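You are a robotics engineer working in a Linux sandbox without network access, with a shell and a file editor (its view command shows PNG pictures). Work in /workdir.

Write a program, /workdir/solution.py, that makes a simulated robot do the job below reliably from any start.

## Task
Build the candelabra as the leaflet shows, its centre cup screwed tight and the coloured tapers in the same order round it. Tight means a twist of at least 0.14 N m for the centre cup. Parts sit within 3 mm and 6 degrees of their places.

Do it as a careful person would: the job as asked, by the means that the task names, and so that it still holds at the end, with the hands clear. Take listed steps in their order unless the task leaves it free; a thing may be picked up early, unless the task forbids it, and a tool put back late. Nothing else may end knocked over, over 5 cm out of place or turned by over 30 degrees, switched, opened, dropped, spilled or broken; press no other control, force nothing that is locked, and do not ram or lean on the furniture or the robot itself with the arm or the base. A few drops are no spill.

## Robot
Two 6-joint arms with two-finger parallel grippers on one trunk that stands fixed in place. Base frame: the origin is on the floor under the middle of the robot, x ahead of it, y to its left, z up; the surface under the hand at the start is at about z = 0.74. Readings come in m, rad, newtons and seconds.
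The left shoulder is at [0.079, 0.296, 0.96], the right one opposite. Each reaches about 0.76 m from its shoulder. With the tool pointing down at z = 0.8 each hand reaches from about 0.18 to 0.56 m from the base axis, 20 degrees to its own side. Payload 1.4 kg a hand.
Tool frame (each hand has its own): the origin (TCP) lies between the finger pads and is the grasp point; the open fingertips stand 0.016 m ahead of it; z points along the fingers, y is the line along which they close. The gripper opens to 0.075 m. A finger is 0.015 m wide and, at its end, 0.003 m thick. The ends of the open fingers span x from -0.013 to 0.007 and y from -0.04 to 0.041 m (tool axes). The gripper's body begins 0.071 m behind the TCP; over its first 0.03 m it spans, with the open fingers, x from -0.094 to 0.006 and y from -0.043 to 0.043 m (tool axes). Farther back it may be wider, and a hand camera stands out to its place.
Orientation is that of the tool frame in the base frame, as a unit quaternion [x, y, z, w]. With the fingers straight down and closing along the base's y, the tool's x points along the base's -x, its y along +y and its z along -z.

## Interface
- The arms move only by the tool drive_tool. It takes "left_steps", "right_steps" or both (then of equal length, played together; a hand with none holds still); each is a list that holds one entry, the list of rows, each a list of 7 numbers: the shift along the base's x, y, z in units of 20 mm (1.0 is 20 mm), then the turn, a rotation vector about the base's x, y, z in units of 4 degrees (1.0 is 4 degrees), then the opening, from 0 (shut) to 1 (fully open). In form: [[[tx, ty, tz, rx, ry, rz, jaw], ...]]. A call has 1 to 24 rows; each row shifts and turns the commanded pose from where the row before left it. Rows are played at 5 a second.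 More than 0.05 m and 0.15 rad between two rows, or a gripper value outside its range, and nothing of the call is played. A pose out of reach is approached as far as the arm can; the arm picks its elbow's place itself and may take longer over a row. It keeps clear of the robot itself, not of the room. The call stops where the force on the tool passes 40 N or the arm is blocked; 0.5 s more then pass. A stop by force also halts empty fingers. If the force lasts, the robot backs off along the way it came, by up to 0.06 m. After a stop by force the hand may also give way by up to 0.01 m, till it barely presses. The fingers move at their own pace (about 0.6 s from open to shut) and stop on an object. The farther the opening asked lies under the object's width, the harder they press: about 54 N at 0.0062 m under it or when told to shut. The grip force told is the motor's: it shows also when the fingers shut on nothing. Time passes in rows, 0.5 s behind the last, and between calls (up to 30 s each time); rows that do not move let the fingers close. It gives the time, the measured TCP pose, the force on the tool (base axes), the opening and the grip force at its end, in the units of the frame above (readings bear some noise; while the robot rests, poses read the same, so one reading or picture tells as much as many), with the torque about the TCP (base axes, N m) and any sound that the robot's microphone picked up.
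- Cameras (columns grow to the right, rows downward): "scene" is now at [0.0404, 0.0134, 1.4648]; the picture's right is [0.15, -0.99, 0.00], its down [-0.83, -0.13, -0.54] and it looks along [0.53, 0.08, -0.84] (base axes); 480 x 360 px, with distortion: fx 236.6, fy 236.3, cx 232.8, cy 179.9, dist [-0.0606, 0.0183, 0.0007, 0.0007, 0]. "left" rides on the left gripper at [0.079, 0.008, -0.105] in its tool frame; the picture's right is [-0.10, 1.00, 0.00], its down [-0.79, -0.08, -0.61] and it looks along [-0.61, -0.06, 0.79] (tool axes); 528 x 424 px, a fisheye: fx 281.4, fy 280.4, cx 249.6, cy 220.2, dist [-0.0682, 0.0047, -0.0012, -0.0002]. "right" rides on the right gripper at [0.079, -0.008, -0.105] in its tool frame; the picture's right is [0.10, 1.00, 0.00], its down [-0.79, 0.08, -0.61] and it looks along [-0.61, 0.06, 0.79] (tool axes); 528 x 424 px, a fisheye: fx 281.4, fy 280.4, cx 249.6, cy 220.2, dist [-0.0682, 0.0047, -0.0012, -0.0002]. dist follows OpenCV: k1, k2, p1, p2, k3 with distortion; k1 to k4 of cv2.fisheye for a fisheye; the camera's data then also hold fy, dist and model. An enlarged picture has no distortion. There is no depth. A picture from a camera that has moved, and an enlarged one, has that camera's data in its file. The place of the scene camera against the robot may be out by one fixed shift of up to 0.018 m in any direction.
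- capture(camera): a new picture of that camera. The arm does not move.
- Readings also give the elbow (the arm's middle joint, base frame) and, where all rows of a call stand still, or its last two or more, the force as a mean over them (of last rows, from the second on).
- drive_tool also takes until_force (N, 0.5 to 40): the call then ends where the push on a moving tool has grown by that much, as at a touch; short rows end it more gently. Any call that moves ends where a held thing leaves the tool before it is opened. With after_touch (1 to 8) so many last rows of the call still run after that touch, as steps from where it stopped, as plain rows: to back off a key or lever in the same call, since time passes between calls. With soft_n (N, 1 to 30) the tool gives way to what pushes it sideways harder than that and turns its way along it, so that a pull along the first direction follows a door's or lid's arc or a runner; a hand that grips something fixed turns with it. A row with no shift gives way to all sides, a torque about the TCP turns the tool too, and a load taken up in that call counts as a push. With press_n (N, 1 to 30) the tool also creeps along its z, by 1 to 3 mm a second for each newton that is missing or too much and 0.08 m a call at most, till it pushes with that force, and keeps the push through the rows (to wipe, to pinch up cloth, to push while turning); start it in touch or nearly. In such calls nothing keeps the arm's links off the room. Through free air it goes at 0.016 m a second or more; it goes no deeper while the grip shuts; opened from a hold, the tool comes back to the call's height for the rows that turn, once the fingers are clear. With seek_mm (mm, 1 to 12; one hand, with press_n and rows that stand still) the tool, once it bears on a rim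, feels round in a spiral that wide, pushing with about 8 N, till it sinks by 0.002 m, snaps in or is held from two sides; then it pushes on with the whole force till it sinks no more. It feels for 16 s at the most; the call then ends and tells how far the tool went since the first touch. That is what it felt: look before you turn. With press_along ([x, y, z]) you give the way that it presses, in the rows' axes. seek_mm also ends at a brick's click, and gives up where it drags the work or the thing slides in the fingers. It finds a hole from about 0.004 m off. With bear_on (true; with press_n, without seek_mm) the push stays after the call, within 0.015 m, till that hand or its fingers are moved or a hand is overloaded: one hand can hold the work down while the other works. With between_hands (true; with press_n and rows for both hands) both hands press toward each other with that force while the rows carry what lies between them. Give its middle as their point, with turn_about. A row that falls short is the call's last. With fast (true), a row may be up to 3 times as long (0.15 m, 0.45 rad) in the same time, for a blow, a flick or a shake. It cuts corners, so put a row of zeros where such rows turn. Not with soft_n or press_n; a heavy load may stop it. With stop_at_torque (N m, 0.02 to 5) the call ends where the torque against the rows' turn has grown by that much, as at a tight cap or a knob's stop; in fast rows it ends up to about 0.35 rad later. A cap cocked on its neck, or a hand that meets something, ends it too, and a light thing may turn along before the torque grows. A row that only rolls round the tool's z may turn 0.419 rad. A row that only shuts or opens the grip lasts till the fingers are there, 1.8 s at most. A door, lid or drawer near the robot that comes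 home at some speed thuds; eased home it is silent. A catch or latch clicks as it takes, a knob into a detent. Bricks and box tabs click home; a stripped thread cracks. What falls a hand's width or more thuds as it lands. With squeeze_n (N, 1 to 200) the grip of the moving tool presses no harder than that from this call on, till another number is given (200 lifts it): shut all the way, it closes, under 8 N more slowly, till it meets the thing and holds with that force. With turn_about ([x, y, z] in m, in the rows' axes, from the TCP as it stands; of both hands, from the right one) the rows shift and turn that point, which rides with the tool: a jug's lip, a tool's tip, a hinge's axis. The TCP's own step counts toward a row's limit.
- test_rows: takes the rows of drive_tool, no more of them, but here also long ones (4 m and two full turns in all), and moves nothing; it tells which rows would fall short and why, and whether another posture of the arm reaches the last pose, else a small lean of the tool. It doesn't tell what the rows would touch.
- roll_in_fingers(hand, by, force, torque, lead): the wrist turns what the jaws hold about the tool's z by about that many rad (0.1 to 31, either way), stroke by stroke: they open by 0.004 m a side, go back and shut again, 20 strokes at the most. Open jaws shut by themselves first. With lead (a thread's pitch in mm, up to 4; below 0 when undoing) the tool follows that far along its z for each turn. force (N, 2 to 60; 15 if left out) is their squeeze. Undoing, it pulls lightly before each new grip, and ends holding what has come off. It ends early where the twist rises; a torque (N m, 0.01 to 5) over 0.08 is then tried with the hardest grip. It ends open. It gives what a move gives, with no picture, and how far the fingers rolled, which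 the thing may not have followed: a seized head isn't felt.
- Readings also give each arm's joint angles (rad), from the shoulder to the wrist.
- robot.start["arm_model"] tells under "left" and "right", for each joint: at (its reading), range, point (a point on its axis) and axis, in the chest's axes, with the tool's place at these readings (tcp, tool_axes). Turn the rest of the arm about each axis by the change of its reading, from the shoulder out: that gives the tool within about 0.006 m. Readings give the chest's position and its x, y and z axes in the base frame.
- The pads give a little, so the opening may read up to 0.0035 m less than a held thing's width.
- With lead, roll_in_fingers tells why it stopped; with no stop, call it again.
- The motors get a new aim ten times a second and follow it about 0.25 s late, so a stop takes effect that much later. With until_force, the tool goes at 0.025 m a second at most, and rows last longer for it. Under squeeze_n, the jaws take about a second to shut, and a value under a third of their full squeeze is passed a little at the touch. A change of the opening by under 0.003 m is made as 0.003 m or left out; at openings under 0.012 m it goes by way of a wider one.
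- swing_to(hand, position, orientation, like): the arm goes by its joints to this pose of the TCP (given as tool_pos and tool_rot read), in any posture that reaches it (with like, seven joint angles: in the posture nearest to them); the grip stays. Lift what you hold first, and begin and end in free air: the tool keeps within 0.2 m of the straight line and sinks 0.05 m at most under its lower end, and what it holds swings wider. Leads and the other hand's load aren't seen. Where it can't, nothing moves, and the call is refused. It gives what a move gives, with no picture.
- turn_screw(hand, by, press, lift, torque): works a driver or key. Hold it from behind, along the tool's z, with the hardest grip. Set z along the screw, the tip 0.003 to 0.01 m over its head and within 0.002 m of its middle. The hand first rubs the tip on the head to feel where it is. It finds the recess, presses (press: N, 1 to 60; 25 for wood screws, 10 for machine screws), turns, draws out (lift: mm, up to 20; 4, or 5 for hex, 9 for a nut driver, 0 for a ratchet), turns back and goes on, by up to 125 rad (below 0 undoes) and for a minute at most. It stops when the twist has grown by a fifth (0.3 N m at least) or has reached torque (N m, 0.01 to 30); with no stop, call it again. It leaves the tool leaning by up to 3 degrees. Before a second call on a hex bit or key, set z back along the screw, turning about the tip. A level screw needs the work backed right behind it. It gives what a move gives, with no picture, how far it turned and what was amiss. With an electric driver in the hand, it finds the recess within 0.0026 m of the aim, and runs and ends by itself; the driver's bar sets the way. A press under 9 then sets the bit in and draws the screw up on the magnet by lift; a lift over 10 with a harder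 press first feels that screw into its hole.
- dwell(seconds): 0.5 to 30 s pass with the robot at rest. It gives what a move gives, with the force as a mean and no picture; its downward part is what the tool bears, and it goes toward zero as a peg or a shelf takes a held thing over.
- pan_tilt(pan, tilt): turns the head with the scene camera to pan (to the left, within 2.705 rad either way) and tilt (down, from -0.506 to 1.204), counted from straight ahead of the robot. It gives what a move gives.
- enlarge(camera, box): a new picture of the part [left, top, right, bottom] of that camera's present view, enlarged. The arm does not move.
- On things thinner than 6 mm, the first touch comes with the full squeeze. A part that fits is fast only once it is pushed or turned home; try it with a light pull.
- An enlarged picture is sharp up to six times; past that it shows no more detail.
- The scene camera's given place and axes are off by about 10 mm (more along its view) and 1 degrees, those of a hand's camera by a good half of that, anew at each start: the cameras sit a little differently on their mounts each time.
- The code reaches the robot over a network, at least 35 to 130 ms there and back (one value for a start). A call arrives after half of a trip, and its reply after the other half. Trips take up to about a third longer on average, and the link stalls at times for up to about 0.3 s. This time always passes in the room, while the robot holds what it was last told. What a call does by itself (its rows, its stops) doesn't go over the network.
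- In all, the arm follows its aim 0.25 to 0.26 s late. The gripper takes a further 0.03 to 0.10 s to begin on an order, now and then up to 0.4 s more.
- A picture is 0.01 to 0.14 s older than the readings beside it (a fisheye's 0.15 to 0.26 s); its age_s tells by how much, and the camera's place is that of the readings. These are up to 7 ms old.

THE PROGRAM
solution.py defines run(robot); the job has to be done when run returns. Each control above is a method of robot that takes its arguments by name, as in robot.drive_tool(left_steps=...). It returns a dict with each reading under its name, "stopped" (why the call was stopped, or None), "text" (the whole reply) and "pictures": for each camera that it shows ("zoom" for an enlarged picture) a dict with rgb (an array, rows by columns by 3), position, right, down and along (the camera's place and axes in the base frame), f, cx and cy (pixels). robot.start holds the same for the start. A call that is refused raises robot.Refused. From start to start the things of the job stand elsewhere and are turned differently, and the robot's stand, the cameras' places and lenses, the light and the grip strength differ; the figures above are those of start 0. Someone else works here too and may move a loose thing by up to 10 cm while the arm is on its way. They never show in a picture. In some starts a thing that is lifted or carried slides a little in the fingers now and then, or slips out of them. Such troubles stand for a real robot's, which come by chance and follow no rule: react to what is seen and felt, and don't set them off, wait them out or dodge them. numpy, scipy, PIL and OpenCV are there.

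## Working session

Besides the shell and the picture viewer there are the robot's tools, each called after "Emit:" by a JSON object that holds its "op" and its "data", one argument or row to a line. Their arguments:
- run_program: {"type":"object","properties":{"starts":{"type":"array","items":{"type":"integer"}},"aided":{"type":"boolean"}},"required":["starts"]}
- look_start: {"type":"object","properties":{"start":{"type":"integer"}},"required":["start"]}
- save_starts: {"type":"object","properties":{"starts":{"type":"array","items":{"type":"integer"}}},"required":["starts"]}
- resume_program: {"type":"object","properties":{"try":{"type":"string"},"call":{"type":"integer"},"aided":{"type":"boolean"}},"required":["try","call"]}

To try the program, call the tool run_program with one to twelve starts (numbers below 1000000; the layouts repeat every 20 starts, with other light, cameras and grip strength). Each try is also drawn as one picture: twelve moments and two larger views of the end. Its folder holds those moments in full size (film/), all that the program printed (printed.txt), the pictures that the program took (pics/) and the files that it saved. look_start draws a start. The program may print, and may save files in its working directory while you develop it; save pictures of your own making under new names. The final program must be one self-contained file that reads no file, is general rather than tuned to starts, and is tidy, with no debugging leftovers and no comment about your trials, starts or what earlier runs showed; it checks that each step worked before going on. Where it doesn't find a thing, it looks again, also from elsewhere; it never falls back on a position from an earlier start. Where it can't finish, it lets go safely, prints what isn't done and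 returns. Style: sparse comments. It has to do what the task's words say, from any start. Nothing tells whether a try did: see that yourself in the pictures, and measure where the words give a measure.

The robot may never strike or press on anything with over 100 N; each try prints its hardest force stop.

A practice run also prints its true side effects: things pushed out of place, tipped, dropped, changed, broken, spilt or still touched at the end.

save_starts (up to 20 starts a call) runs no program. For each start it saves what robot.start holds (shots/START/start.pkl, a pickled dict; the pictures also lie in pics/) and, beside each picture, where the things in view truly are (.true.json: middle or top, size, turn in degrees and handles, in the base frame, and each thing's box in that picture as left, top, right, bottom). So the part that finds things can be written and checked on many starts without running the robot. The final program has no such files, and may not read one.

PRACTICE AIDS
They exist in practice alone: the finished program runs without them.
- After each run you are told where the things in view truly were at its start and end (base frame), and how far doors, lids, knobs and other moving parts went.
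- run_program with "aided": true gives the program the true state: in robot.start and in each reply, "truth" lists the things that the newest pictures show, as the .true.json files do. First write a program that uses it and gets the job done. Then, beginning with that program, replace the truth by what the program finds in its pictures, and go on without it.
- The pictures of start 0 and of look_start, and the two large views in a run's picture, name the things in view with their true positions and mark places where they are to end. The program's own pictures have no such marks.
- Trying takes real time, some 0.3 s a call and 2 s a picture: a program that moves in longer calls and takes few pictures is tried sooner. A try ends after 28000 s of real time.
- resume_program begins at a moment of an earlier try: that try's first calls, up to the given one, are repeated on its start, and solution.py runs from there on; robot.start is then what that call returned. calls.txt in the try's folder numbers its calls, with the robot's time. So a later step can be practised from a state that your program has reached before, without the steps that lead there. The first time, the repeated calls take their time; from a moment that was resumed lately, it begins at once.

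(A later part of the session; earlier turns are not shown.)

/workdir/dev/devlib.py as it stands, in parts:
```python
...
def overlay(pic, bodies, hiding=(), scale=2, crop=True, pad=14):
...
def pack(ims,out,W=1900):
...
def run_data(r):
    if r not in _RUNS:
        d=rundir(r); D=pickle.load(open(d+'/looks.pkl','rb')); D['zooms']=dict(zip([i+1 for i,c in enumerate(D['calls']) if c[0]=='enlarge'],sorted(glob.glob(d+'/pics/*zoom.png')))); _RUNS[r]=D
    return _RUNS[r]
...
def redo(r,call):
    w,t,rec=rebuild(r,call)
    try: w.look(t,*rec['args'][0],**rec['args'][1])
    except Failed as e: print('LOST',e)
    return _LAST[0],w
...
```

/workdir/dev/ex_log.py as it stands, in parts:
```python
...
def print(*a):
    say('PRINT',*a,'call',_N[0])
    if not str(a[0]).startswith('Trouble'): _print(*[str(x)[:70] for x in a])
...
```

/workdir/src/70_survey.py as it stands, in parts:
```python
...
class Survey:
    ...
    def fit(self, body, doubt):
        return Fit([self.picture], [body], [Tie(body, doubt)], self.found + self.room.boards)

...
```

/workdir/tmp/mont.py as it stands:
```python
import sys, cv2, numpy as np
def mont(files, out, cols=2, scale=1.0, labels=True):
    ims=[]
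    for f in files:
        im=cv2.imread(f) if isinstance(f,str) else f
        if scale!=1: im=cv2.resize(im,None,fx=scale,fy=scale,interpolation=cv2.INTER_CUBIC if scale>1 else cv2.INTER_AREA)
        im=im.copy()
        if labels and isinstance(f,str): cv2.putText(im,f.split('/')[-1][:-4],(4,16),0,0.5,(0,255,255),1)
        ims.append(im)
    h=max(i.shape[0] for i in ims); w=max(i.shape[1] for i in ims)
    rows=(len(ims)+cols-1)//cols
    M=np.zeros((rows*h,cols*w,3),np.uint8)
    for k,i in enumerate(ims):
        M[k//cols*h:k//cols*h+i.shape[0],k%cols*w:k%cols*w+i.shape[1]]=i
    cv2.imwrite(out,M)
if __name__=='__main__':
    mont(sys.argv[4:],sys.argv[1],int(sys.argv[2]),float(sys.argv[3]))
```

```bash
cd /workdir && cat src/30_fit.py; cat dev/devlib.py dev/zoom.py
```

```text
# ---------------------------------------------------------------- fitting shapes to pictures

def brass_tint(rgb):
    r, g, b = rgb[..., 0], rgb[..., 1], rgb[..., 2]
    return np.clip(5.0 * ((0.5 * r + 0.5 * np.minimum(g, r) - b) / (r + g + b + 45) - 0.06), 0, 1.3)


def black_tint(rgb):
    high, low = rgb.max(-1), rgb.min(-1)
    return np.clip(1.35 - (high - low) / 28 - np.maximum(high - 170, 0) / 90, 0, 1)


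def wood_tint(rgb):
    return np.clip(0.4 + 6 * (rgb[..., 0] - rgb[..., 1]) / (rgb.sum(-1) + 45), 0, 1)


def wax_tint(colour):
    wanted = (np.array(colour, np.float32) + 5) / (sum(colour) + 15)

    def tint(rgb):
        share = (rgb + 5) / (rgb.sum(-1, keepdims=True) + 15)
        return np.clip(1.15 - 5 * np.linalg.norm(share - wanted, axis=-1), 0, 1)
    return tint


def greenish(rgb):
    return (rgb[..., 1] > 1.03 * rgb[..., 0]) & (rgb[..., 1] > 1.05 * rgb[..., 2])


def colour_gain(rgb):
    """What makes the green of the table the same for each camera."""
    green = rgb[greenish(cv2.blur(rgb, (5, 5))) & (rgb[..., 1] > 60)]
    return np.array([112, 145, 119]) / np.median(green, axis=0) if len(green) > 2000 else np.ones(3)


def darkness(rgb):
    return -0.55 * np.log(rgb.sum(-1) + 60)


def slopes_of(picture, tint):
    """Where a tint rises in a picture, at half size, as vectors of length under one."""
    if tint not in picture.layers:
        small = cv2.resize(picture.rgb, None, fx=0.5, fy=0.5, interpolation=cv2.INTER_AREA)
        level = cv2.GaussianBlur(tint(small.astype(np.float32)).astype(np.float32), (0, 0), 1.3)
        field = np.dstack(np.gradient(level)[::-1])
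        field /= np.linalg.norm(field, axis=-1, keepdims=True) + 0.035
        field[[0, -1]] = field[:, [0, -1]] = 0
        picture.layers[tint] = field
    return picture.layers[tint]


def peaks_of(score, count, apart):
    top = np.argwhere(score >= cv2.dilate(score, np.ones((apart, apart), np.uint8)))
    return top[np.argsort(-score[tuple(top.T)])[:count]]


class Tie:
    """What is believed of a body's pose, on its own or relative to another body."""

    def __init__(self, body, spread, on=None, T=None):
        self.body, self.on = body, on
        self.T = T if T is not None else body.T.copy() if on is None else inv(on.T) @ body.T
        spread = np.asarray(spread, float)
        self.weight = np.diag(spread ** -2.0) if spread.ndim == 1 else np.linalg.inv(spread)

    def linear(self):
        """The error in the believed pose's axes, and how it grows with each body's nudge."""
        believed = self.T if self.on is None else self.on.T @ self.T
        back = np.kron(np.eye(2), believed[:3, :3].T)
        slopes = {self.body: back}
        if self.on is not None:
            lever = np.eye(6)
            lever[:3, 3:] = -skew(self.body.p - self.on.p)
            slopes[self.on] = -back @ lever
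        return back @ between(believed, self.body.T), slopes


def spread(shift, turn):
    """Standard deviations along and about x, y and z, from mm and degrees."""
    return np.r_[np.ones(3) * shift * MM, np.ones(3) * turn * DEG]


class Edges:
    """The edges of one body that a picture should show."""

    def __init__(self, picture, body, others, most=420):
        self.picture, self.body = picture, body
        eye = picture.T[:3, 3]
        rows = body.shape.edges(apply(inv(body.T), eye))
        self.local, self.tangent, self.kind = rows[:, :3], rows[:, 3:6], rows[:, 6]
        self.side = np.zeros(len(rows))
        pixels, normals, seen_from = self.view()
        self.keep(picture.holds(pixels, 4) & (seen_from[:, 2] > 0.03))
        self.keep(np.arange(len(self.local)) % (len(self.local) // (3 * most) + 1) == 0)
        pixels, normals, seen_from = self.view()
        distance = np.linalg.norm(seen_from, axis=1)
        close = np.maximum(0.35 * MM * picture.f[0] / distance, 0.5)[:, None]
        probes = pixels + normals * np.array([-close, close, -close - 2.2, close + 2.2])
        rays = picture.rays(probes.reshape(-1, 2))
        bodies = [body] + [b for b in others if b is not body]
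        depths = np.array([b.shape.depth(apply(inv(b.T), eye), rays @ b.T[:3, :3]) for b in bodies])
        depths = depths.reshape(len(bodies), 4, -1)
        first = depths.min(0)
        owner = np.where(np.isfinite(first), depths.argmin(0), -1)
        covered = (owner[2:] > 0) & (first[2:] < distance - 3 * MM)
        visible = (first[:2].max(0) > distance - 1.5 * MM) & ~covered.any(0)
        own = owner == 0
        border = (own[0] != own[1]) & (own[0] == own[2]) & (own[1] == own[3])
        alike = np.array([b.shape.tint is body.shape.tint for b in bodies] + [False])
        against_other = ~alike[np.where(own[2], owner[3], owner[2])]
        self.side = np.where(border & against_other & (self.kind != FAINT), np.where(own[0], -1.0, 1.0), 0.0)
        step = np.abs(np.minimum(first[0], 9) - np.minimum(first[1], 9)) > 8 * MM
        inner = own[2] & own[3] & ((self.kind != OUTLINE) | step)
        self.keep(visible & (border | inner | (self.kind == FAINT)))
        self.keep(np.arange(len(self.local)) % (len(self.local) // most + 1) == 0)
        self.offsets = self.strengths = None

    def keep(self, which):
        self.local, self.tangent = self.local[which], self.tangent[which]
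        self.kind, self.side = self.kind[which], self.side[which]

    def view(self):
        to_camera = inv(self.picture.T) @ self.body.T
        c = apply(to_camera, self.local)
        pixels = self.picture.to_pixels(c)
        along = unit(self.picture.to_pixels(c + 1e-4 * self.tangent @ to_camera[:3, :3].T) - pixels)
        return pixels, np.c_[along[:, 1], -along[:, 0]], c

    def response(self, reach):
        """How much each step across each edge looks like that edge."""
        pixels, normals, _ = self.view()
        steps = np.arange(-reach - 4, reach + 5)
        lines = pixels[:, None] + steps[:, None] * normals[:, None]
        along = np.c_[-normals[:, 1], normals[:, 0]][:, None]
        strips = [sample(self.picture.smooth(), lines + k * along) for k in (-1.2, 1.2)]
        colour = (strips[0] + strips[1]) / 2
        return pixels, normals, self.likeness(colour, self.picture.holds(lines[:, 3:-3], 1))

    def likeness(self, colour, inside):
        change = np.linalg.norm(colour[:, 4:-2] - colour[:, 2:-4], axis=-1)
        strength = change / (change + 22)
        tint = self.body.shape.tint(colour)
        rise = (tint[:, 6:] + tint[:, 5:-1] - tint[:, 1:-5] - tint[:, :-6]) / 2
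        fitting = np.where(self.side[:, None] == 0, 0.6, np.clip(0.35 + 2.2 * self.side[:, None] * rise, 0.06, 1))
        light = colour.sum(-1)
        darkens = (light[:, 1:-5] - light[:, 5:-1]) / (light[:, 1:-5] + light[:, 5:-1] + 30)
        fitting = np.where(self.kind[:, None] == HOLE, np.clip(0.2 + 3.5 * darkens, 0.03, 1.2), fitting)
        return change, strength * fitting * inside

    def search(self, reach):
        """Keeps the three likeliest places of each edge."""
        self.pixels, self.normals, (change, score) = self.response(reach)
        before, at, after = change[:, :-2], change[:, 1:-1], change[:, 2:]
        peaks = np.where((at >= before) & (at > after), score[:, 1:-1], 0)
        fine = np.clip((before - after) / (2 * np.minimum(before - 2 * at + after, -1e-6)), -0.5, 0.5)
        places = np.arange(-reach, reach + 1) + fine
        best = np.argsort(-peaks * np.exp(-0.5 * (places / reach) ** 2), axis=1)[:, :3]
        self.offsets = np.take_along_axis(places, best, 1)
        self.strengths = np.take_along_axis(peaks, best, 1)

    def votes(self, shifts):
        """How well the edges fit the picture under each shift, given in double pixels."""
        pixels, normals, _ = self.view()
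        total = np.zeros(shifts.shape[:-1], np.float32)
        for tint, sign in ((self.body.shape.tint, self.side), (darkness, 1.0 * (self.kind == HOLE))):
            used = np.flatnonzero(sign)[::len(sign) // 130 + 1]
            if len(used):
                field = slopes_of(self.picture, tint)
                at = np.rint((pixels[used] - 0.5) / 2).astype(int)[:, None, None] + shifts
                met = field[np.clip(at[..., 1], 0, len(field) - 1), np.clip(at[..., 0], 0, field.shape[1] - 1)]
                way = (normals[used] * sign[used, None]).astype(np.float32)[:, None, None]
                total += (np.maximum((met * way).sum(-1), 0) ** 2).sum(0) * (len(sign) // 130 + 1)
        return total

    def linear(self, width):
        """Residuals in pixels, their weights, and how they follow a shift of each point."""
        pixels, _, c = self.view()
        gaps = self.offsets - ((pixels - self.pixels) * self.normals).sum(1, keepdims=True)
        odds = self.strengths ** 2 * np.exp(-0.5 * (gaps / width) ** 2)
        total = odds.sum(1) + 1e-12
        weight = total / (total + 0.06)
        nf = self.normals * self.picture.f
        slope = np.c_[nf, -(nf * c[:, :2]).sum(1) / c[:, 2]] / c[:, 2:]
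        return (odds * gaps).sum(1) / total, weight, slope @ self.picture.T[:3, :3].T


class Fit:
    """Moves the tied bodies till their edges lie on those in the pictures."""

    def __init__(self, pictures, shown, ties, hiding=()):
        self.pictures, self.shown, self.ties = pictures, list(shown), ties
        self.others = self.shown + [b for b in hiding if b not in self.shown]
        self.free = list(dict.fromkeys(tie.body for tie in ties))
        self.slot = {b: slice(6 * i, 6 * i + 6) for i, b in enumerate(self.free)}
        self.edges, self.covariance, self.strain = [], None, 0.0

    def trace(self, most=420):
        pairs = [(p, b) for p in self.pictures for b in self.shown if in_sight(p, b)]
        edges = [Edges(p, b, [o for o in self.others if in_sight(p, o)], most) for p, b in pairs]
        self.edges = [e for e in edges if len(e.local) > 3]

    def rows(self, picture, seen, points, slope):
        J = np.zeros((len(slope), 6 * len(self.free)))
        for body, sign in ((seen, 1), (picture.carrier, -1)):
            if body in self.slot:
                J[:, self.slot[body]] += sign * np.c_[slope, np.cross(points - body.p, slope)]
        return J

    def normal_equations(self, width, noise):
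        size = 6 * len(self.free)
        H, g, self.strain = np.zeros((size, size)), np.zeros(size), 0.0
        for tie in self.ties:
            error, slopes = tie.linear()
            J = np.zeros((6, size))
            for body, slope in slopes.items():
                if body in self.slot:
                    J[:, self.slot[body]] = slope
            H += J.T @ tie.weight @ J
            g -= J.T @ tie.weight @ error
            self.strain += error @ tie.weight @ error
        for edges in self.edges:
            gaps, weight, slope = edges.linear(width)
            J = self.rows(edges.picture, edges.body, edges.body.point(edges.local), slope)
            weight = weight / (1.3 * noise ** 2 + (0.25 * MM) ** 2 * (slope ** 2).sum(1))
            # A whole outline may show a little wider or narrower than it is.
            outward = weight * edges.side
            swell = J.T @ outward
            loose = outward @ edges.side + 1 / (0.04 + (0.08 * MM) ** 2 * (slope ** 2).sum(1).mean())
            H += J.T @ (J * weight[:, None]) - np.outer(swell, swell) / loose
            g += J.T @ (weight * gaps) - swell * (outward @ gaps) / loose
        return H, g

    def descend(self, width, noise):
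        for _ in range(3):
            H, g = self.normal_equations(width, noise)
            step = np.linalg.solve(H, g)
            for body in self.free:
                body.T = nudged(body.T, step[self.slot[body]])
        self.covariance = np.linalg.inv(H)

    def refine(self, widths=(5, 3, 1.8, 1.1, 0.8), most=420):
        for i, width in enumerate(widths):
            if i % 2 == 0:
                self.trace(most)
            for edges in self.edges:
                edges.search(int(2.2 * width + 2))
            self.descend(width, width)
        self.grade()
        return self

    def poses(self):
        return [b.T.copy() for b in self.free]

    def restore(self, poses):
        for body, T in zip(self.free, poses):
            body.T = T.copy()

    def merit(self):
        return self.match - 0.002 * self.strain

    def slack(self, picture, body, point):
        """How many pixels a point of a body may be off, going by the ties alone."""
        self.edges = []
        slope = picture.T[:3, :2].T * picture.f[0] / norm(point - picture.T[:3, 3])
        J = self.rows(picture, body, point, slope)
        return math.sqrt(np.diag(J @ np.linalg.solve(self.normal_equations(1, 1)[0], J.T)).max())

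    def seek(self, picture, group, reach, tries=3):
        """Looks for a group of bodies up to reach pixels from where they are believed to be."""
        self.trace(260)
        wanted = [e for e in self.edges if e.picture is picture and e.body in group]
        if not wanted:
            return self
        steps = np.arange(-int(reach / 2), int(reach / 2) + 1)
        shifts = np.dstack(np.meshgrid(steps, steps))
        score = sum(e.votes(shifts) for e in wanted) * np.exp(-0.9 * (shifts ** 2).sum(-1) / reach ** 2)
        peaks = peaks_of(score.astype(np.float32), tries, 7)
        peaks = [k for k in peaks if score[tuple(k)] >= 0.72 * score[tuple(peaks[0])]]
        start, results = self.poses(), []
        steady = [e for e in self.edges if e.body not in group and e.body.match > 0.55]
        for peak in peaks:
            self.restore(start)
            self.edges = wanted + steady
            for edges in self.edges:
                edges.pixels, edges.normals, _ = edges.view()
                edges.offsets = edges.normals @ (2.0 * shifts[tuple(peak)])[:, None] * (edges in wanted)
                edges.strengths = np.full(edges.offsets.shape, 1.0)
            self.descend(reach, 8)
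            self.refine((5, 3, 1.6), 200)
            results.append((self.merit(), self.poses()))
        self.restore(max(results, key=lambda r: r[0])[1])
        return self

    def grade(self):
        """Gives each body the share of its edges that were found in place."""
        self.found, self.sought = dict.fromkeys(self.shown, 0.0), dict.fromkeys(self.shown, 0)
        for edges in self.edges:
            self.found[edges.body] += edges.linear(1.0)[1].sum()
            self.sought[edges.body] += len(edges.local)
        for body in self.shown:
            body.match = self.found[body] / (self.sought[body] + 5)
        self.match = sum(self.found.values()) / (sum(self.sought.values()) + 5)

    def spread_of(self, body, on=None):
        """The covariance of a body's pose in its own axes, alone or relative to another."""
        J = np.zeros((6, 6 * len(self.free)))
        for b, slope in Tie(body, np.ones(6), on).linear()[1].items():
            if b in self.slot:
                J[:, self.slot[b]] = slope
        return J @ self.covariance @ J.T


def in_sight(picture, body):
    c = apply(inv(picture.T), body.middle())
    if c[2] < 0.02:
        return c[2] > -body.shape.radius and norm(c) < 2 * body.shape.radius
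    size = 1.3 * picture.f[0] * body.shape.radius * norm(c) / c[2] ** 2
    return bool(picture.holds(picture.to_pixels(c), -size))
import glob, pickle, time, sys, os
os.environ['OPENBLAS_NUM_THREADS']='1'
for _f in sorted(glob.glob('/workdir/src/*.py')):
    exec(compile(open(_f).read(), _f, 'exec'))
sys.path.insert(0,'/workdir/tmp')
from mont import mont
np.set_printoptions(precision=4, suppress=True, linewidth=170)
def zooms(run):
    L=pickle.load(open(glob.glob(f'/workdir/runs/{run}*/log.pkl')[0],'rb')); out=[]; last={}
    for n,k,r,t in L:
        last={**last,**{a:b for a,b in r.items() if a!='pictures'}}
        if 'zoom' in r['pictures']: out.append((k['camera'],r['pictures']['zoom'],last))
    return L[0][2],out
def stated(d):
    c=Body('cam',None,Picture.stated_pose(d)); return Picture(d,c,np.eye(4))
def overlay(pic, bodies, hiding=(), scale=2, crop=True, pad=14):
    im=cv2.resize(pic.rgb[...,::-1],None,fx=scale,fy=scale,interpolation=cv2.INTER_CUBIC); allp=[]
    for b in bodies:
        if not in_sight(pic,b): continue
        e=Edges(pic,b,[o for o in list(bodies)+list(hiding) if in_sight(pic,o)],900)
        if not len(e.local): continue
        px,_,_=e.view(); allp.append(px)
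        for p,s,k in zip(px,e.side,e.kind):
            q=((p+0.5)*scale-0.5)*16
            cv2.circle(im,(int(q[0]),int(q[1])),14,(255,0,255) if s else (255,255,0) if k==HOLE else (255,40,0),-1,cv2.LINE_AA,4)
    if crop and allp:
        a=np.vstack(allp); lo=np.maximum(a.min(0)-pad,0)*scale; hi=(a.max(0)+pad)*scale
        im=im[int(lo[1]):int(hi[1]),int(lo[0]):int(hi[0])]
    return im
def pack(ims,out,W=1900):
    rows=[[]]; 
    for im in ims:
        im=im[:,:W]
        if rows[-1] and sum(i.shape[1] for i in rows[-1])+im.shape[1]>W: rows.append([])
        rows[-1].append(im)
    w=max(sum(i.shape[1] for i in r) for r in rows)
    M=np.zeros((sum(max(i.shape[0] for i in r) for r in rows),w,3),np.uint8); y=0
    for r in rows:
        x=0
        for i in r: M[y:y+i.shape[0],x:x+i.shape[1]]=i; x+=i.shape[1]
        y+=max(i.shape[0] for i in r)
    cv2.imwrite(out,M)
import json
def truth(k): return json.load(open(glob.glob(f'/workdir/shots/{k%20}/pics/*scene.true.json')[0]))['things']
def survey_data(k):
    d=pickle.load(open(f'/workdir/runs/007_start{k}/survey.pkl','rb'))
    class R: start=d['start']
    link=Link(R); room=Room(link); m=d['mosaic']; room.head.T=m['T'].copy(); room.stated=m['T'].copy()
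    m={**m,'rgb':np.clip(m['rgb']*colour_gain(d['whole'][0]),0,255).astype(np.uint8)}
    return d,link,room,Picture(m,room.head,np.eye(4))
K12=[2,3,4,5,8,9,10,13,14,16,17,19]
def surveyed(k):
    f=f'/workdir/tmp/sv{k}.pkl'
    d,link,room,pic=survey_data(k)
    s=Survey(room,pic); s.boards(); card=s.leaflet(); s.candelabra(Body('foot',FOOT,np.eye(4)),[]); s.racked_arms(); s.stood_tapers()
    s.hunt({'arm':(ARM,5),'centre cup':(CENTRE_CUP,1)}); s.hunt({'dish':(DISH,6)})
    room.parts=s.found; room.fixtures=[card]+s.clutter()
    return link,room,[Hand(link,x) for x in HANDS]
def rundir(r): return glob.glob(f'/workdir/runs/{r}*')[0]
def load_pic(f):
    j=json.load(open(f[:-4]+'.json')); j=j.get('camera_data',j); return {**j,'rgb':cv2.imread(f)[...,::-1].copy()}
_LAST=[None]; _grade=Fit.grade
def _g(self): _grade(self); _LAST[0]=self
Fit.grade=_g
_RUNS={}
def run_data(r):
    if r not in _RUNS:
        d=rundir(r); D=pickle.load(open(d+'/looks.pkl','rb')); D['zooms']=dict(zip([i+1 for i,c in enumerate(D['calls']) if c[0]=='enlarge'],sorted(glob.glob(d+'/pics/*zoom.png')))); _RUNS[r]=D
    return _RUNS[r]
def shape_of(n,i): return (RACK,TRAY)[i] if n=='board' else TAPERS[n] if n in WAX else KINDS[n].shape
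def rebuild(r,call):
    D=run_data(r); rec=[x for x in D['looks'] if x['call']==call][0]
    class R: start=D['start']
    link=Link(R); room=Room(link); h=Hand(link,rec['side'])
    B=[Body(n,shape_of(n,i),T.copy(),db,None,None if seat is None else seat.copy()) for i,(n,T,db,on,seat) in enumerate(rec['state'])]
    for b,s in zip(B,rec['state']):
        b.on=None if s[3] in (None,-2) else (B+[h.body])[s[3]]
        if b.on is h.body: h.held=b
    room.boards,room.parts=B[:2],B[2:]; h.joints=lambda:rec['q']; h.q=rec['q']; link.readings[h.side+'_gripper_width']=rec['width']; h.update()
    h.error,h.doubt,h.view.mount,h.body.T=rec['error'].copy(),rec['doubt'].copy(),rec['mount'],rec['T0'].copy()
    if h.held: h.held.T=h.T@h.held.seat
    rgb=np.clip(cv2.imread(D['zooms'][call])[...,::-1]*rec['gain'],0,255).astype(np.uint8)
    h.picture=lambda *a,**k: Picture({**rec['cam'],'rgb':rgb},h.body,h.view.mount)
    if rec.get('above'):
        A=rec['above']; room.head.T=A['head'].copy(); rgb2=np.clip(cv2.imread(D['zooms'][call+1])[...,::-1]*rec['gain2'],0,255).astype(np.uint8)
        room.picture=lambda *a: Picture({'rgb':rgb2,'f':A['f'][0],'cx':A['centre'][0],'cy':A['centre'][1]},room.head,A['mount'])
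    elif len(rec['args'][0])>1: rec['args']=(rec['args'][0][:1],{})
    return Worker(h,room,Planner(room)),B[rec['target']],rec
def redo(r,call):
    w,t,rec=rebuild(r,call)
    try: w.look(t,*rec['args'][0],**rec['args'][1])
    except Failed as e: print('LOST',e)
    return _LAST[0],w
def mosaic_of(r,i=0):
    D=run_data(r); s=D['surveys'][i]
    class R: start=D['start']
    link=Link(R); room=Room(link); room.head.T=s['head'].copy()
    rgb=cv2.imread(rundir(r)+'/m%04d.png'%s['call'])[...,::-1].copy()
    return link,room,Picture({'rgb':rgb,'f':s['f'][0],'cx':s['centre'][0],'cy':s['centre'][1]},room.head,s['mount']),s
exec(open('/workdir/dev/devlib.py').read())
# zoom.py run:call ... -> crops round the looked-at point
ims=[]; R=int(os.environ.get('R',60)); S=int(os.environ.get('S',3))
for a in sys.argv[1:]:
    r,cs=a.split(':')
    for c in cs.split(','):
        D=run_data(r); c=min((x['call'] for x in D['looks'] if x['call']>=int(c))); fit,w=redo(r,c); pic=fit.pictures[0]; rec=[x for x in D['looks'] if x['call']==c][0]
        pt=rec['args'][0][0] if rec['args'][0] else fit.shown[0].middle()
        if w.hand.held and rec['args'][0]: pt=w.hand.held.point(KINDS[w.hand.held.name].tip)
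        px=pic.project(pt); im=overlay(pic,fit.shown,fit.others,S,False)
        im=cv2.getRectSubPix(im,(2*R*S,2*R*S),tuple(px*S)); cv2.putText(im,f'{r[-2:]}:{c}',(3,14),0,.5,(0,0,255),2); ims.append(im)
        ray=unit(pt-pic.T[:3,3]); print(c,'elev %.0f'%(math.asin(-ray[2])/DEG),' '.join('%s%.2f'%(b.name[:2],b.match) for b in fit.shown[:4]))
pack(ims,'/workdir/tmp/a.png',int(os.environ.get('W',1450)))
```

```bash
cd /workdir && sed -n '/>> mount/,$p' runs/016_start20/log.txt | cut -c1-260 | head -40; python3 - <<'E'
import pickle
D=pickle.load(open('runs/016_start20/looks.pkl','rb'))
import numpy as np
np.set_printoptions(precision=3,suppress=True,linewidth=200)
print(D['calls'][47][2]['text'][:900])
print(D['start']['arm_model']['left']['range'])
for s in D['sends'][-10:-5]: print(s['call'],s['q0'],s['aims'][-1],s['q1'])
E
```

```text
>> mount arm call 32
   route 2 nodes
   #33 drive_tool t=45.9 l n=17 F=[2.6 0.4 -0.9] w=27.8  
LOOK #34 ok foot moved [-1.4 -3.0 0.1] [0.5 -0.9 0.5] held [13.6 3.7 7.0] [-1.3 0.6 4.6] fo0.71/289 ar0.46/317 bo0.78/169 bo0.00/0 ce0.00/0 0.8s
   #35 drive_tool t=48.1 l n=3 F=[1.8 0.0 -0.4] w=27.8  
   #36 drive_tool t=49.3 l n=3 F=[1.7 -0.3 -0.3] w=27.8  
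   #37 drive_tool t=50.5 l n=3 F=[1.3 -0.1 -1.0] w=27.8  
   #38 drive_tool t=51.6 l n=2 F=[2.1 -1.3 -0.5] w=27.8  
   above True [2.1 -9.7 -3.8] fo0.76/265 ar0.68/223
LOOK #39 ok foot moved [0.0 -3.7 -0.6] [0.3 0.1 -0.6] held [-4.0 4.4 14.7] [-6.6 -5.4 0.7] fo0.75/576 ar0.67/534 bo0.79/201 bo0.77/51 di0.65/20 0.8s
   lower to 24.0: [14.6 -14.0 12.7] [-5.2 -8.4 2.6]
   #41 drive_tool t=54.5 l n=6 F=[0.1 -0.4 -1.6] w=27.8  
   #42 drive_tool t=55.9 l n=4 F=[2.3 -0.8 -1.8] w=27.8  
   #43 drive_tool t=57.3 l n=4 F=[3.4 -0.5 -1.5] w=27.8  
   #44 drive_tool t=58.7 l n=4 F=[8.9 -1.0 -0.2] w=27.8  
   above True [0.8 -6.4 -1.4] fo0.77/266 ar0.68/227
LOOK #45 ok foot moved [-1.2 -4.5 -0.4] [0.7 -0.1 0.1] held [-7.7 1.0 7.2] [-1.0 -9.6 0.9] fo0.76/579 ar0.60/531 bo0.76/136 bo0.78/51 ce0.82/121 0.8s
   lower to 24.0: [15.6 -11.3 15.5] [-8.6 -4.2 1.3]
   #47 drive_tool t=61.5 l n=6 F=[8.3 -1.4 0.9] w=27.8  
   #48 drive_tool t=62.8 l n=6 F=[9.3 -2.0 1.2] w=27.8  ['left hand out of reach, approached as far as the arm can: row 3 (row 3: joint 4 at its end (1 is at the shoulder); short by 0.004 m and 0.017 rad)']
PRINT Trouble: the left arm was stopped: out of reach. call 48
   #49 drive_tool t=63.6 l n=6 F=[8.0 -1.4 0.6] w=27.8  ['left hand out of reach, approached as far as the arm can: row 1 (row 1: joint 4 at its end (1 is at the shoulder); short by 0.007 m and 0.0 rad)']
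PRINT Trouble: the left arm was stopped: out of reach. call 49
   #50 drive_tool t=64.4 l n=6 F=[9.3 -2.4 0.2] w=27.8  ['left hand out of reach, approached as far as the arm can: row 1 (row 1: joint 4 at its end (1 is at the shoulder); short by 0.006 m and 0.0 rad)']
PRINT Trouble: the left arm was stopped: out of reach. call 50
   #51 drive_tool t=65.2 l n=6 F=[8.4 -0.2 0.2] w=27.8  ['left hand out of reach, approached as far as the arm can: row 1 (row 1: joint 4 at its end (1 is at the shoulder); short by 0.006 m and 0.0 rad)']
PRINT Trouble: the left arm was stopped: out of reach. call 51
   #52 drive_tool t=66.1 l n=6 F=[9.8 -1.7 0.3] w=27.8  ['left hand out of reach, approached as far as the arm can: row 1 (row 1: joint 4 at its end (1 is at the shoulder); short by 0.007 m and 0.0 rad)']
PRINT Trouble: the left arm was stopped: out of reach. call 52
   #53 drive_tool t=66.9 l n=6 F=[9.2 -1.1 -0.6] w=27.8  ['left hand out of reach, approached as far as the arm can: row 1 (row 1: joint 4 at its end (1 is at the shoulder); short by 0.007 m and 0.0 rad)']
PRINT Trouble: the left arm was stopped: out of reach. call 53
   #54 drive_tool t=67.9 l n=6 F=[3.2 -0.3 -0.3] w=27.8  ['left hand out of reach, approached as far as the arm can: row 1 (row 1: joint 4 at its end (1 is at the shoulder); short by 0.006 m and 0.0 rad)']
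PRINT Trouble: the left arm was stopped: out of reach. call 54
PRINT Trouble: the left hand can't reach there. call 54
PRINT Trouble: the left hand can't reach there. call 54
PRINT Trouble: the left hand can't reach there. call 54
PRINT Trouble: the left hand can't reach there. call 54
PRINT Trouble: the left hand can't reach there. call 54
PRINT Trouble: the left hand can't reach there. call 54
PRINT Not done: arm not in place, arm not in place, arm not in place, arm not in place, arm not in place, centre cup not in place, dish not in place, dish not in place, dish not in place, dish not in place, dish not in place, dish not in place, white not in pl
t: 62.8
left_tool_pos: [0.4725, 0.1457, 0.9062]
left_tool_rot: [0.705, 0.686, -0.157, 0.087]
left_contact_force: [9.3, -2.0, 1.2]
left_torque: [-0.12, -0.46, 0.14]
left_gripper_width: 0.0278
left_finger_force: 54.2
left_joint angles: [0.314, 0.744, 0.0, 1.082, 1.309, 1.211, -1.281]
left_elbow: [0.249, 0.2379, 1.1539]
left hand out of reach, approached as far as the arm can: row 3 (row 3: joint 4 at its end (1 is at the shoulder); short by 0.004 m and 0.017 rad)
right_tool_pos: [0.1699, -0.5147, 1.0027]
right_tool_rot: [0.523, 0.852, -0.002, 0.005]
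right_contact_force: [1.2, -0.2, -0.1]
right_torque: [-0.01, 0.0, 0.02]
right_gripper_width: 0.0751
right_finger_force: 0.0
right_joint angles: [-1.1, 0.042, 0.0, 1.691, 1.398, 1.569, 0.002]
right_elbow: [0.0739, -0.328, 1.224]
left joints allow a turn about the tool's z of: [0.698, -0.175]
chest position: [0.0, 0.0001, 0.9599]
chest axes: [[1.
[[-2.58309, 3.01942], [-1.53589, 2.05949], [0.0, 0.0], [0.03491, 3.05433], [-1.53589, 1.53589], [0.03491, 3.10669], [-2.05949, 2.05949]]
43 [ 0.283  0.777  1.044  1.333  1.114 -1.347] [ 0.286  0.787  1.031  1.385  1.121 -1.353] [ 0.283  0.778  1.034  1.348  1.129 -1.356]
44 [ 0.283  0.778  1.034  1.348  1.129 -1.356] [ 0.293  0.788  1.026  1.385  1.135 -1.328] [ 0.284  0.769  1.05   1.337  1.133 -1.34 ]
47 [ 0.284  0.769  1.05   1.337  1.133 -1.34 ] [ 0.345  0.883  0.844  1.528  1.263 -1.292] [ 0.305  0.761  1.058  1.325  1.18  -1.299]
48 [ 0.305  0.761  1.058  1.325  1.18  -1.299] [ 0.334  0.771  1.017  1.412  1.252 -1.285] [ 0.315  0.743  1.082  1.309  1.211 -1.281]
49 [ 0.315  0.743  1.082  1.309  1.211 -1.281] [ 0.314  0.766  0.912  1.464  1.211 -1.282] [ 0.315  0.743  1.082  1.309  1.211 -1.281]
```

```bash
cd /workdir && sed -n '/>> take arm/,/>> mount/p' runs/016_start20/log.txt | cut -c1-200; R=130 S=2 W=1600 python3 dev/zoom.py 016_start20:31,34,39,45
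```

```text
>> take arm  call 24
   route 2 nodes
   #25 drive_tool t=34.4 l n=14 F=[-1.3 -1.8 0.4] w=45.5  
LOOK #26 ok arm moved [3.7 7.9 -3.4] [-1.1 0.3 0.2] ar0.82/265 bo0.65/190 ar0.77/281 ar0.70/94 ar0.00/0 0.3s
   #27 drive_tool t=36.3 l n=4 F=[-2.6 -1.9 0.4] w=45.5  
LOOK #28 ok arm moved [-0.1 -1.6 0.6] [-0.1 0.3 0.3] ar0.78/244 bo0.61/120 ar0.72/281 ar0.46/56 ar0.00/0 0.3s
   #29 drive_tool t=38.1 l n=4 F=[-1.7 -1.2 -0.8] w=45.5  
   #30 drive_tool t=39.3 l n=1 F=[-2.0 -0.5 -0.3] w=27.0  
   #31 drive_tool t=41.1 l n=6 F=[2.3 0.7 -2.1] w=27.0  
LOOK #32 ok arm moved [-0.4 -0.4 -0.4] [0.6 -0.0 -0.0] held [-0.4 -0.4 -0.4] [0.6 -0.0 -0.0] ar0.74/295 bo0.63/126 ar0.74/264 ar0.00/0 ar0.00/0 0.3s
>> mount arm call 32
32 elev 33 ar0.74 bo0.63 ar0.74 ar0.00
34 elev 40 fo0.71 ar0.46 bo0.78 bo0.00
39 elev 40 fo0.75 ar0.67 bo0.79 bo0.77
45 elev 40 fo0.76 ar0.60 bo0.76 bo0.78
```

View /workdir/tmp/a.png

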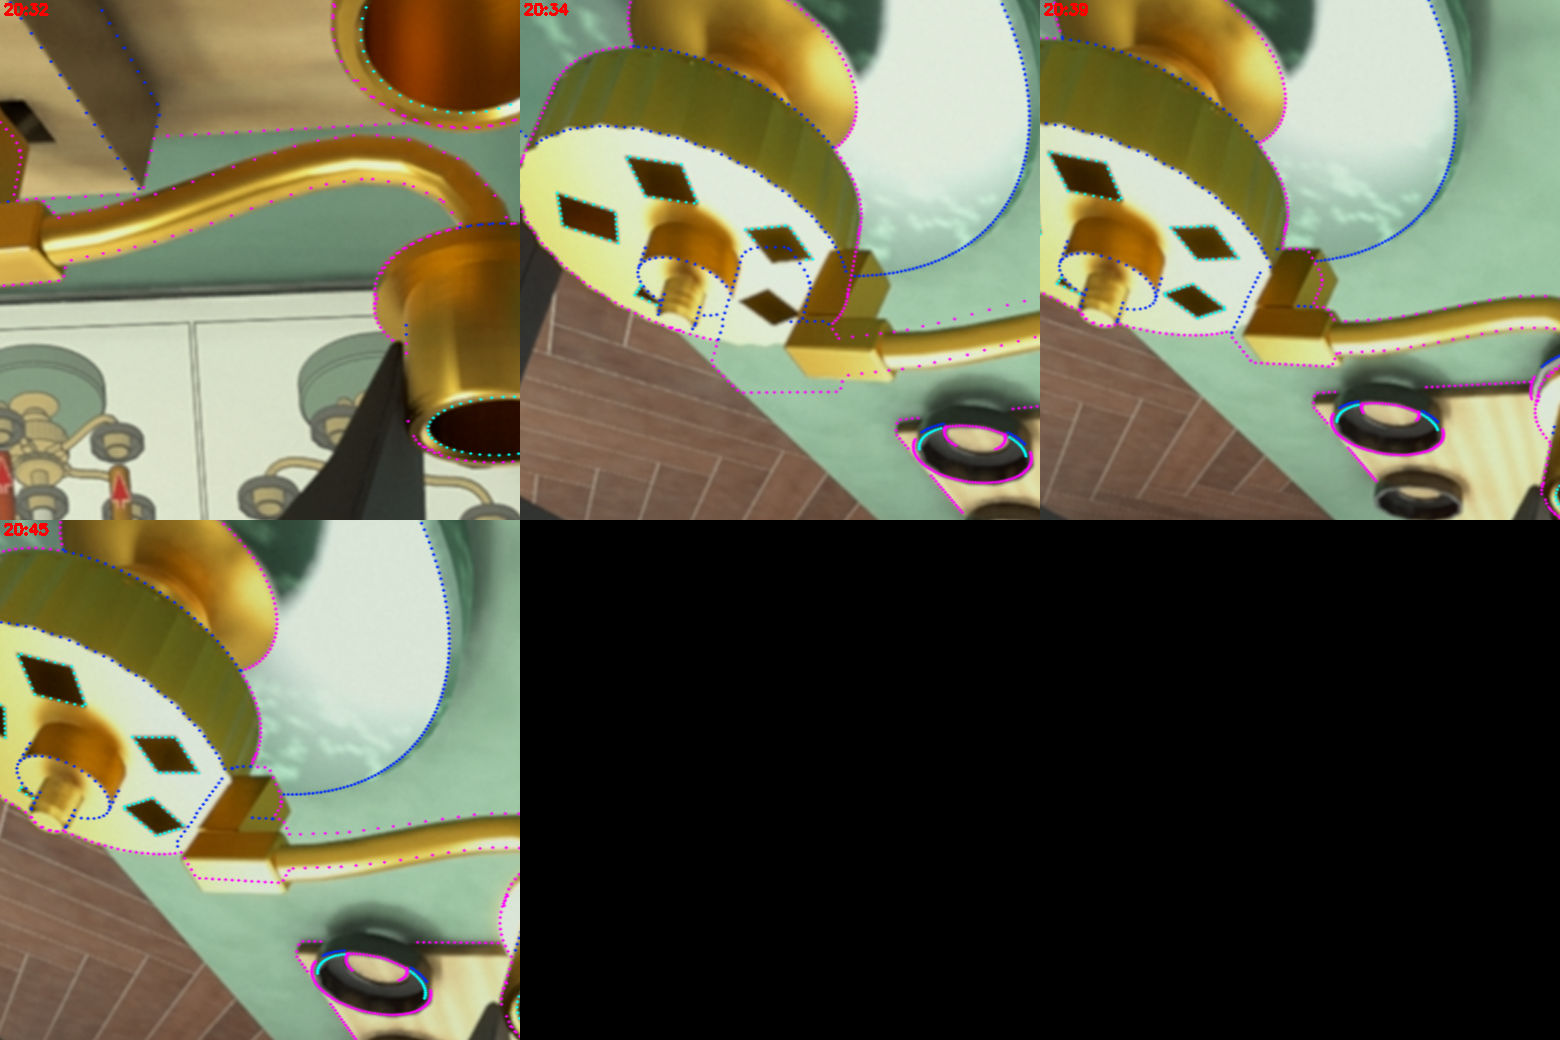

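```bash
cd /workdir && cat > dev/full.py <<'E'
exec(open('/workdir/dev/devlib.py').read())
# full.py run:call ... -> whole look pictures, with overlay unless RAW
ims=[]; S=float(os.environ.get('S',1))
for a in sys.argv[1:]:
    r,cs=a.split(':')
    for c in cs.split(','):
        D=run_data(r); c=min((x['call'] for x in D['looks'] if x['call']>=int(c))); fit,w=redo(r,c)
        for pic in fit.pictures[:int(os.environ.get('P',1))]:
            im=cv2.resize(pic.rgb[...,::-1],None,fx=S,fy=S) if os.environ.get('RAW') else overlay(pic,fit.shown,fit.others,S,False)
            im=np.ascontiguousarray(im); cv2.putText(im,f'{r[-2:]}:{c}',(3,14),0,.5,(0,0,255),2); ims.append(im)
        print(c,' '.join('%s%.2f'%(b.name[:2],b.match) for b in fit.shown[:4]))
pack(ims,'/workdir/tmp/a.png',int(os.environ.get('W',1600)))
E
RAW=1 python3 dev/full.py 016_start20:31,34
```

```text
32 ar0.74 bo0.63 ar0.74 ar0.00
34 fo0.71 ar0.46 bo0.78 bo0.00
```

View /workdir/tmp/a.png

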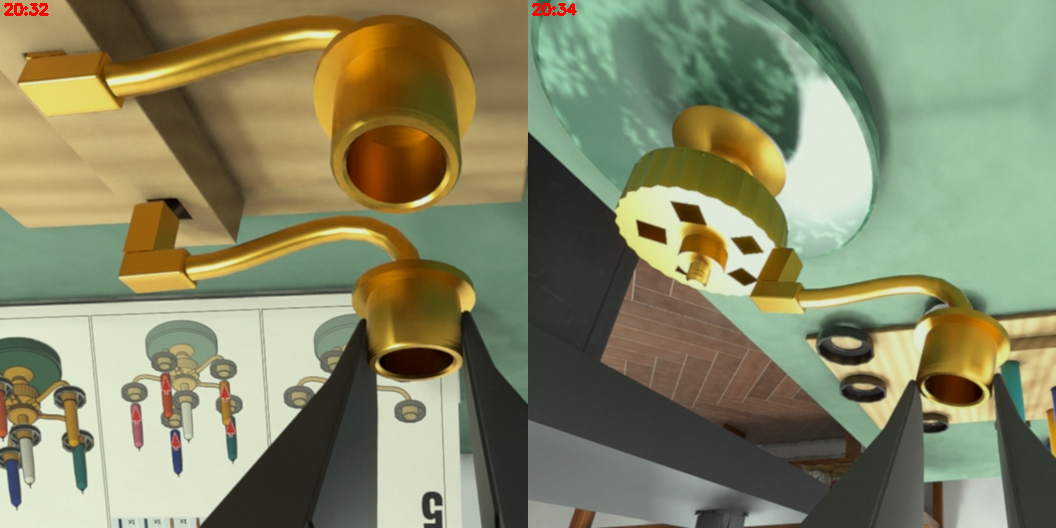

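```bash
cd /workdir && grep -hE "SURVEY|LOST" runs/016_start21/log.txt | head -8 | cut -c1-150; grep -hE "SURVEY|LOST" runs/016_start22/log.txt | head -5 | cut -c1-150; grep -hE "SURVEY|LOST" runs/016_start29/log.txt | cut -c1-150 | head -12;  S=0.75 python3 dev/full.py 016_start21:23,39,121,153 016_start22:37,608,639,650 016_start33:681,693,720,792
```

```text
SURVEY call 13 found 19 members 0 foot [0.539 -0.017 0.740] 17  3s ['yellow', 'orange', 'pink', 'blue', 'teal']
LOOK #39 LOST foot moved [0.0 0.0 0.0] [0.0 0.0 0.0] held [0.0 0.0 0.0] [0.0 0.0 0.0] fo0.17/357 ar0.80/250 bo0.86/121 di0.77/134 di0.82/148 1.2s
SURVEY call 48 found 19 members 0 foot [0.429 0.014 0.740] 86  3s ['yellow', 'orange', 'pink', 'blue', 'teal']
LOOK #121 LOST foot moved [0.0 0.0 0.0] [0.0 0.0 0.0] held [0.0 0.0 0.0] [0.0 0.0 0.0] fo0.52/39 ar0.70/164 ar0.00/0 bo0.66/29 bo0.79/109 1.3s
SURVEY call 131 found 19 members 1 foot [0.429 0.014 0.740] 87  3s ['yellow', 'orange', 'pink', 'blue', 'teal']
LOOK #153 LOST foot moved [0.0 0.0 0.0] [0.0 0.0 0.0] held [0.0 0.0 0.0] [0.0 0.0 0.0] fo0.40/34 ar0.70/156 ar0.00/0 bo0.70/70 bo0.82/124 1.5s
SURVEY call 162 found 19 members 1 foot [0.429 0.014 0.740] 87  4s ['yellow', 'orange', 'pink', 'blue', 'teal']
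SURVEY call 175 found 19 members 1 foot [0.429 0.014 0.740] 87  5s ['yellow', 'orange', 'pink', 'blue', 'teal']
SURVEY call 13 found 17 members 0 foot [0.499 0.041 0.740] -28  4s ['yellow', 'orange', 'pink', 'blue', 'teal']
LOOK #37 LOST foot moved [0.0 0.0 0.0] [0.0 0.0 0.0] held [0.0 0.0 0.0] [0.0 0.0 0.0] fo0.16/321 ar0.67/249 bo0.80/54 di0.71/174 di0.00/0 1.0s
SURVEY call 46 found 17 members 0 foot [0.430 0.130 0.740] -24  3s ['yellow', 'orange', 'pink', 'blue', 'teal']
SURVEY call 527 found 19 members 10 foot [0.429 0.130 0.740] -24  4s ['yellow', 'orange', 'pink', 'blue', 'teal']
LOOK #608 LOST centre cup moved [0.0 0.0 0.0] [0.0 0.0 0.0] held [0.0 0.0 0.0] [0.0 0.0 0.0] ce0.79/209 wh0.40/153 di0.76/167 ar0.83/139 ar0.83/138 1.
SURVEY call 13 found 15 members 0 foot [0.440 0.143 0.740] -21  4s ['yellow', 'orange', 'pink', 'blue', 'teal']
SURVEY call 176 found 14 members 3 foot [0.354 0.076 0.740] 7  5s ['yellow', 'orange', 'pink', 'blue', 'teal']
LOOK #255 LOST foot moved [0.0 0.0 0.0] [0.0 0.0 0.0] held [0.0 0.0 0.0] [0.0 0.0 0.0] fo0.51/41 ar0.63/165 ar0.78/146 ar0.60/34 ar0.50/6 1.4s
SURVEY call 264 found 14 members 4 foot [0.380 0.091 0.740] 19  4s ['yellow', 'orange', 'pink', 'blue', 'teal']
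LOOK #266 LOST foot moved [0.0 0.0 0.0] [0.0 0.0 0.0] held [0.0 0.0 0.0] [0.0 0.0 0.0] fo0.65/104 ar0.38/268 ar0.79/178 ar0.66/85 ar0.00/0 1.7s
SURVEY call 274 found 14 members 4 foot [0.380 0.091 0.740] 17  3s ['yellow', 'orange', 'pink', 'blue', 'teal']
LOOK #276 LOST foot moved [0.0 0.0 0.0] [0.0 0.0 0.0] held [0.0 0.0 0.0] [0.0 0.0 0.0] fo0.66/111 ar0.40/281 ar0.79/179 ar0.71/92 ar0.00/0 1.3s
SURVEY call 284 found 14 members 4 foot [0.381 0.092 0.740] 17  3s ['yellow', 'orange', 'pink', 'blue', 'teal']
LOOK #286 LOST foot moved [0.0 0.0 0.0] [0.0 0.0 0.0] held [0.0 0.0 0.0] [0.0 0.0 0.0] fo0.64/108 ar0.32/290 ar0.79/176 ar0.70/93 ar0.00/0 1.1s
SURVEY call 294 found 14 members 4 foot [0.380 0.092 0.740] 17  3s ['yellow', 'orange', 'pink', 'blue', 'teal']
LOOK #323 LOST foot moved [0.0 0.0 0.0] [0.0 0.0 0.0] held [0.0 0.0 0.0] [0.0 0.0 0.0] fo0.50/36 ar0.73/146 ar0.83/197 ar0.00/0 ar0.79/41 1.8s
SURVEY call 332 found 14 members 4 foot [0.381 0.092 0.740] 17  3s ['yellow', 'orange', 'pink', 'blue', 'teal']
27 fo0.71 bo0.76 ce0.72 bo0.00
LOST the foot is not where it was expected
39 fo0.17 ar0.80 bo0.86 di0.77
LOST the foot is not where it was expected
121 fo0.27 ar0.30 ar0.00 bo0.00
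LOST the foot is not where it was expected
153 fo0.12 ar0.04 ar0.00 bo0.05
LOST the foot is not where it was expected
37 fo0.16 ar0.67 bo0.80 di0.71
LOST the white is not where it was expected
608 ce0.79 wh0.40 di0.76 ar0.83
LOST the white is not where it was expected
639 ce0.71 wh0.12 di0.76 ar0.49
LOST the white is not where it was expected
650 ce0.81 wh0.11 di0.75 ar0.80
LOST the white is not where it was expected
681 ce0.66 wh0.10 di0.68 ar0.76
LOST the white is not where it was expected
693 ce0.80 wh0.26 di0.80 ar0.83
LOST the white is not where it was expected
720 ce0.70 wh0.25 di0.76 ar0.81
LOST the white is not where it was expected
792 wh0.41 di0.77 ce0.68 ar0.83
```

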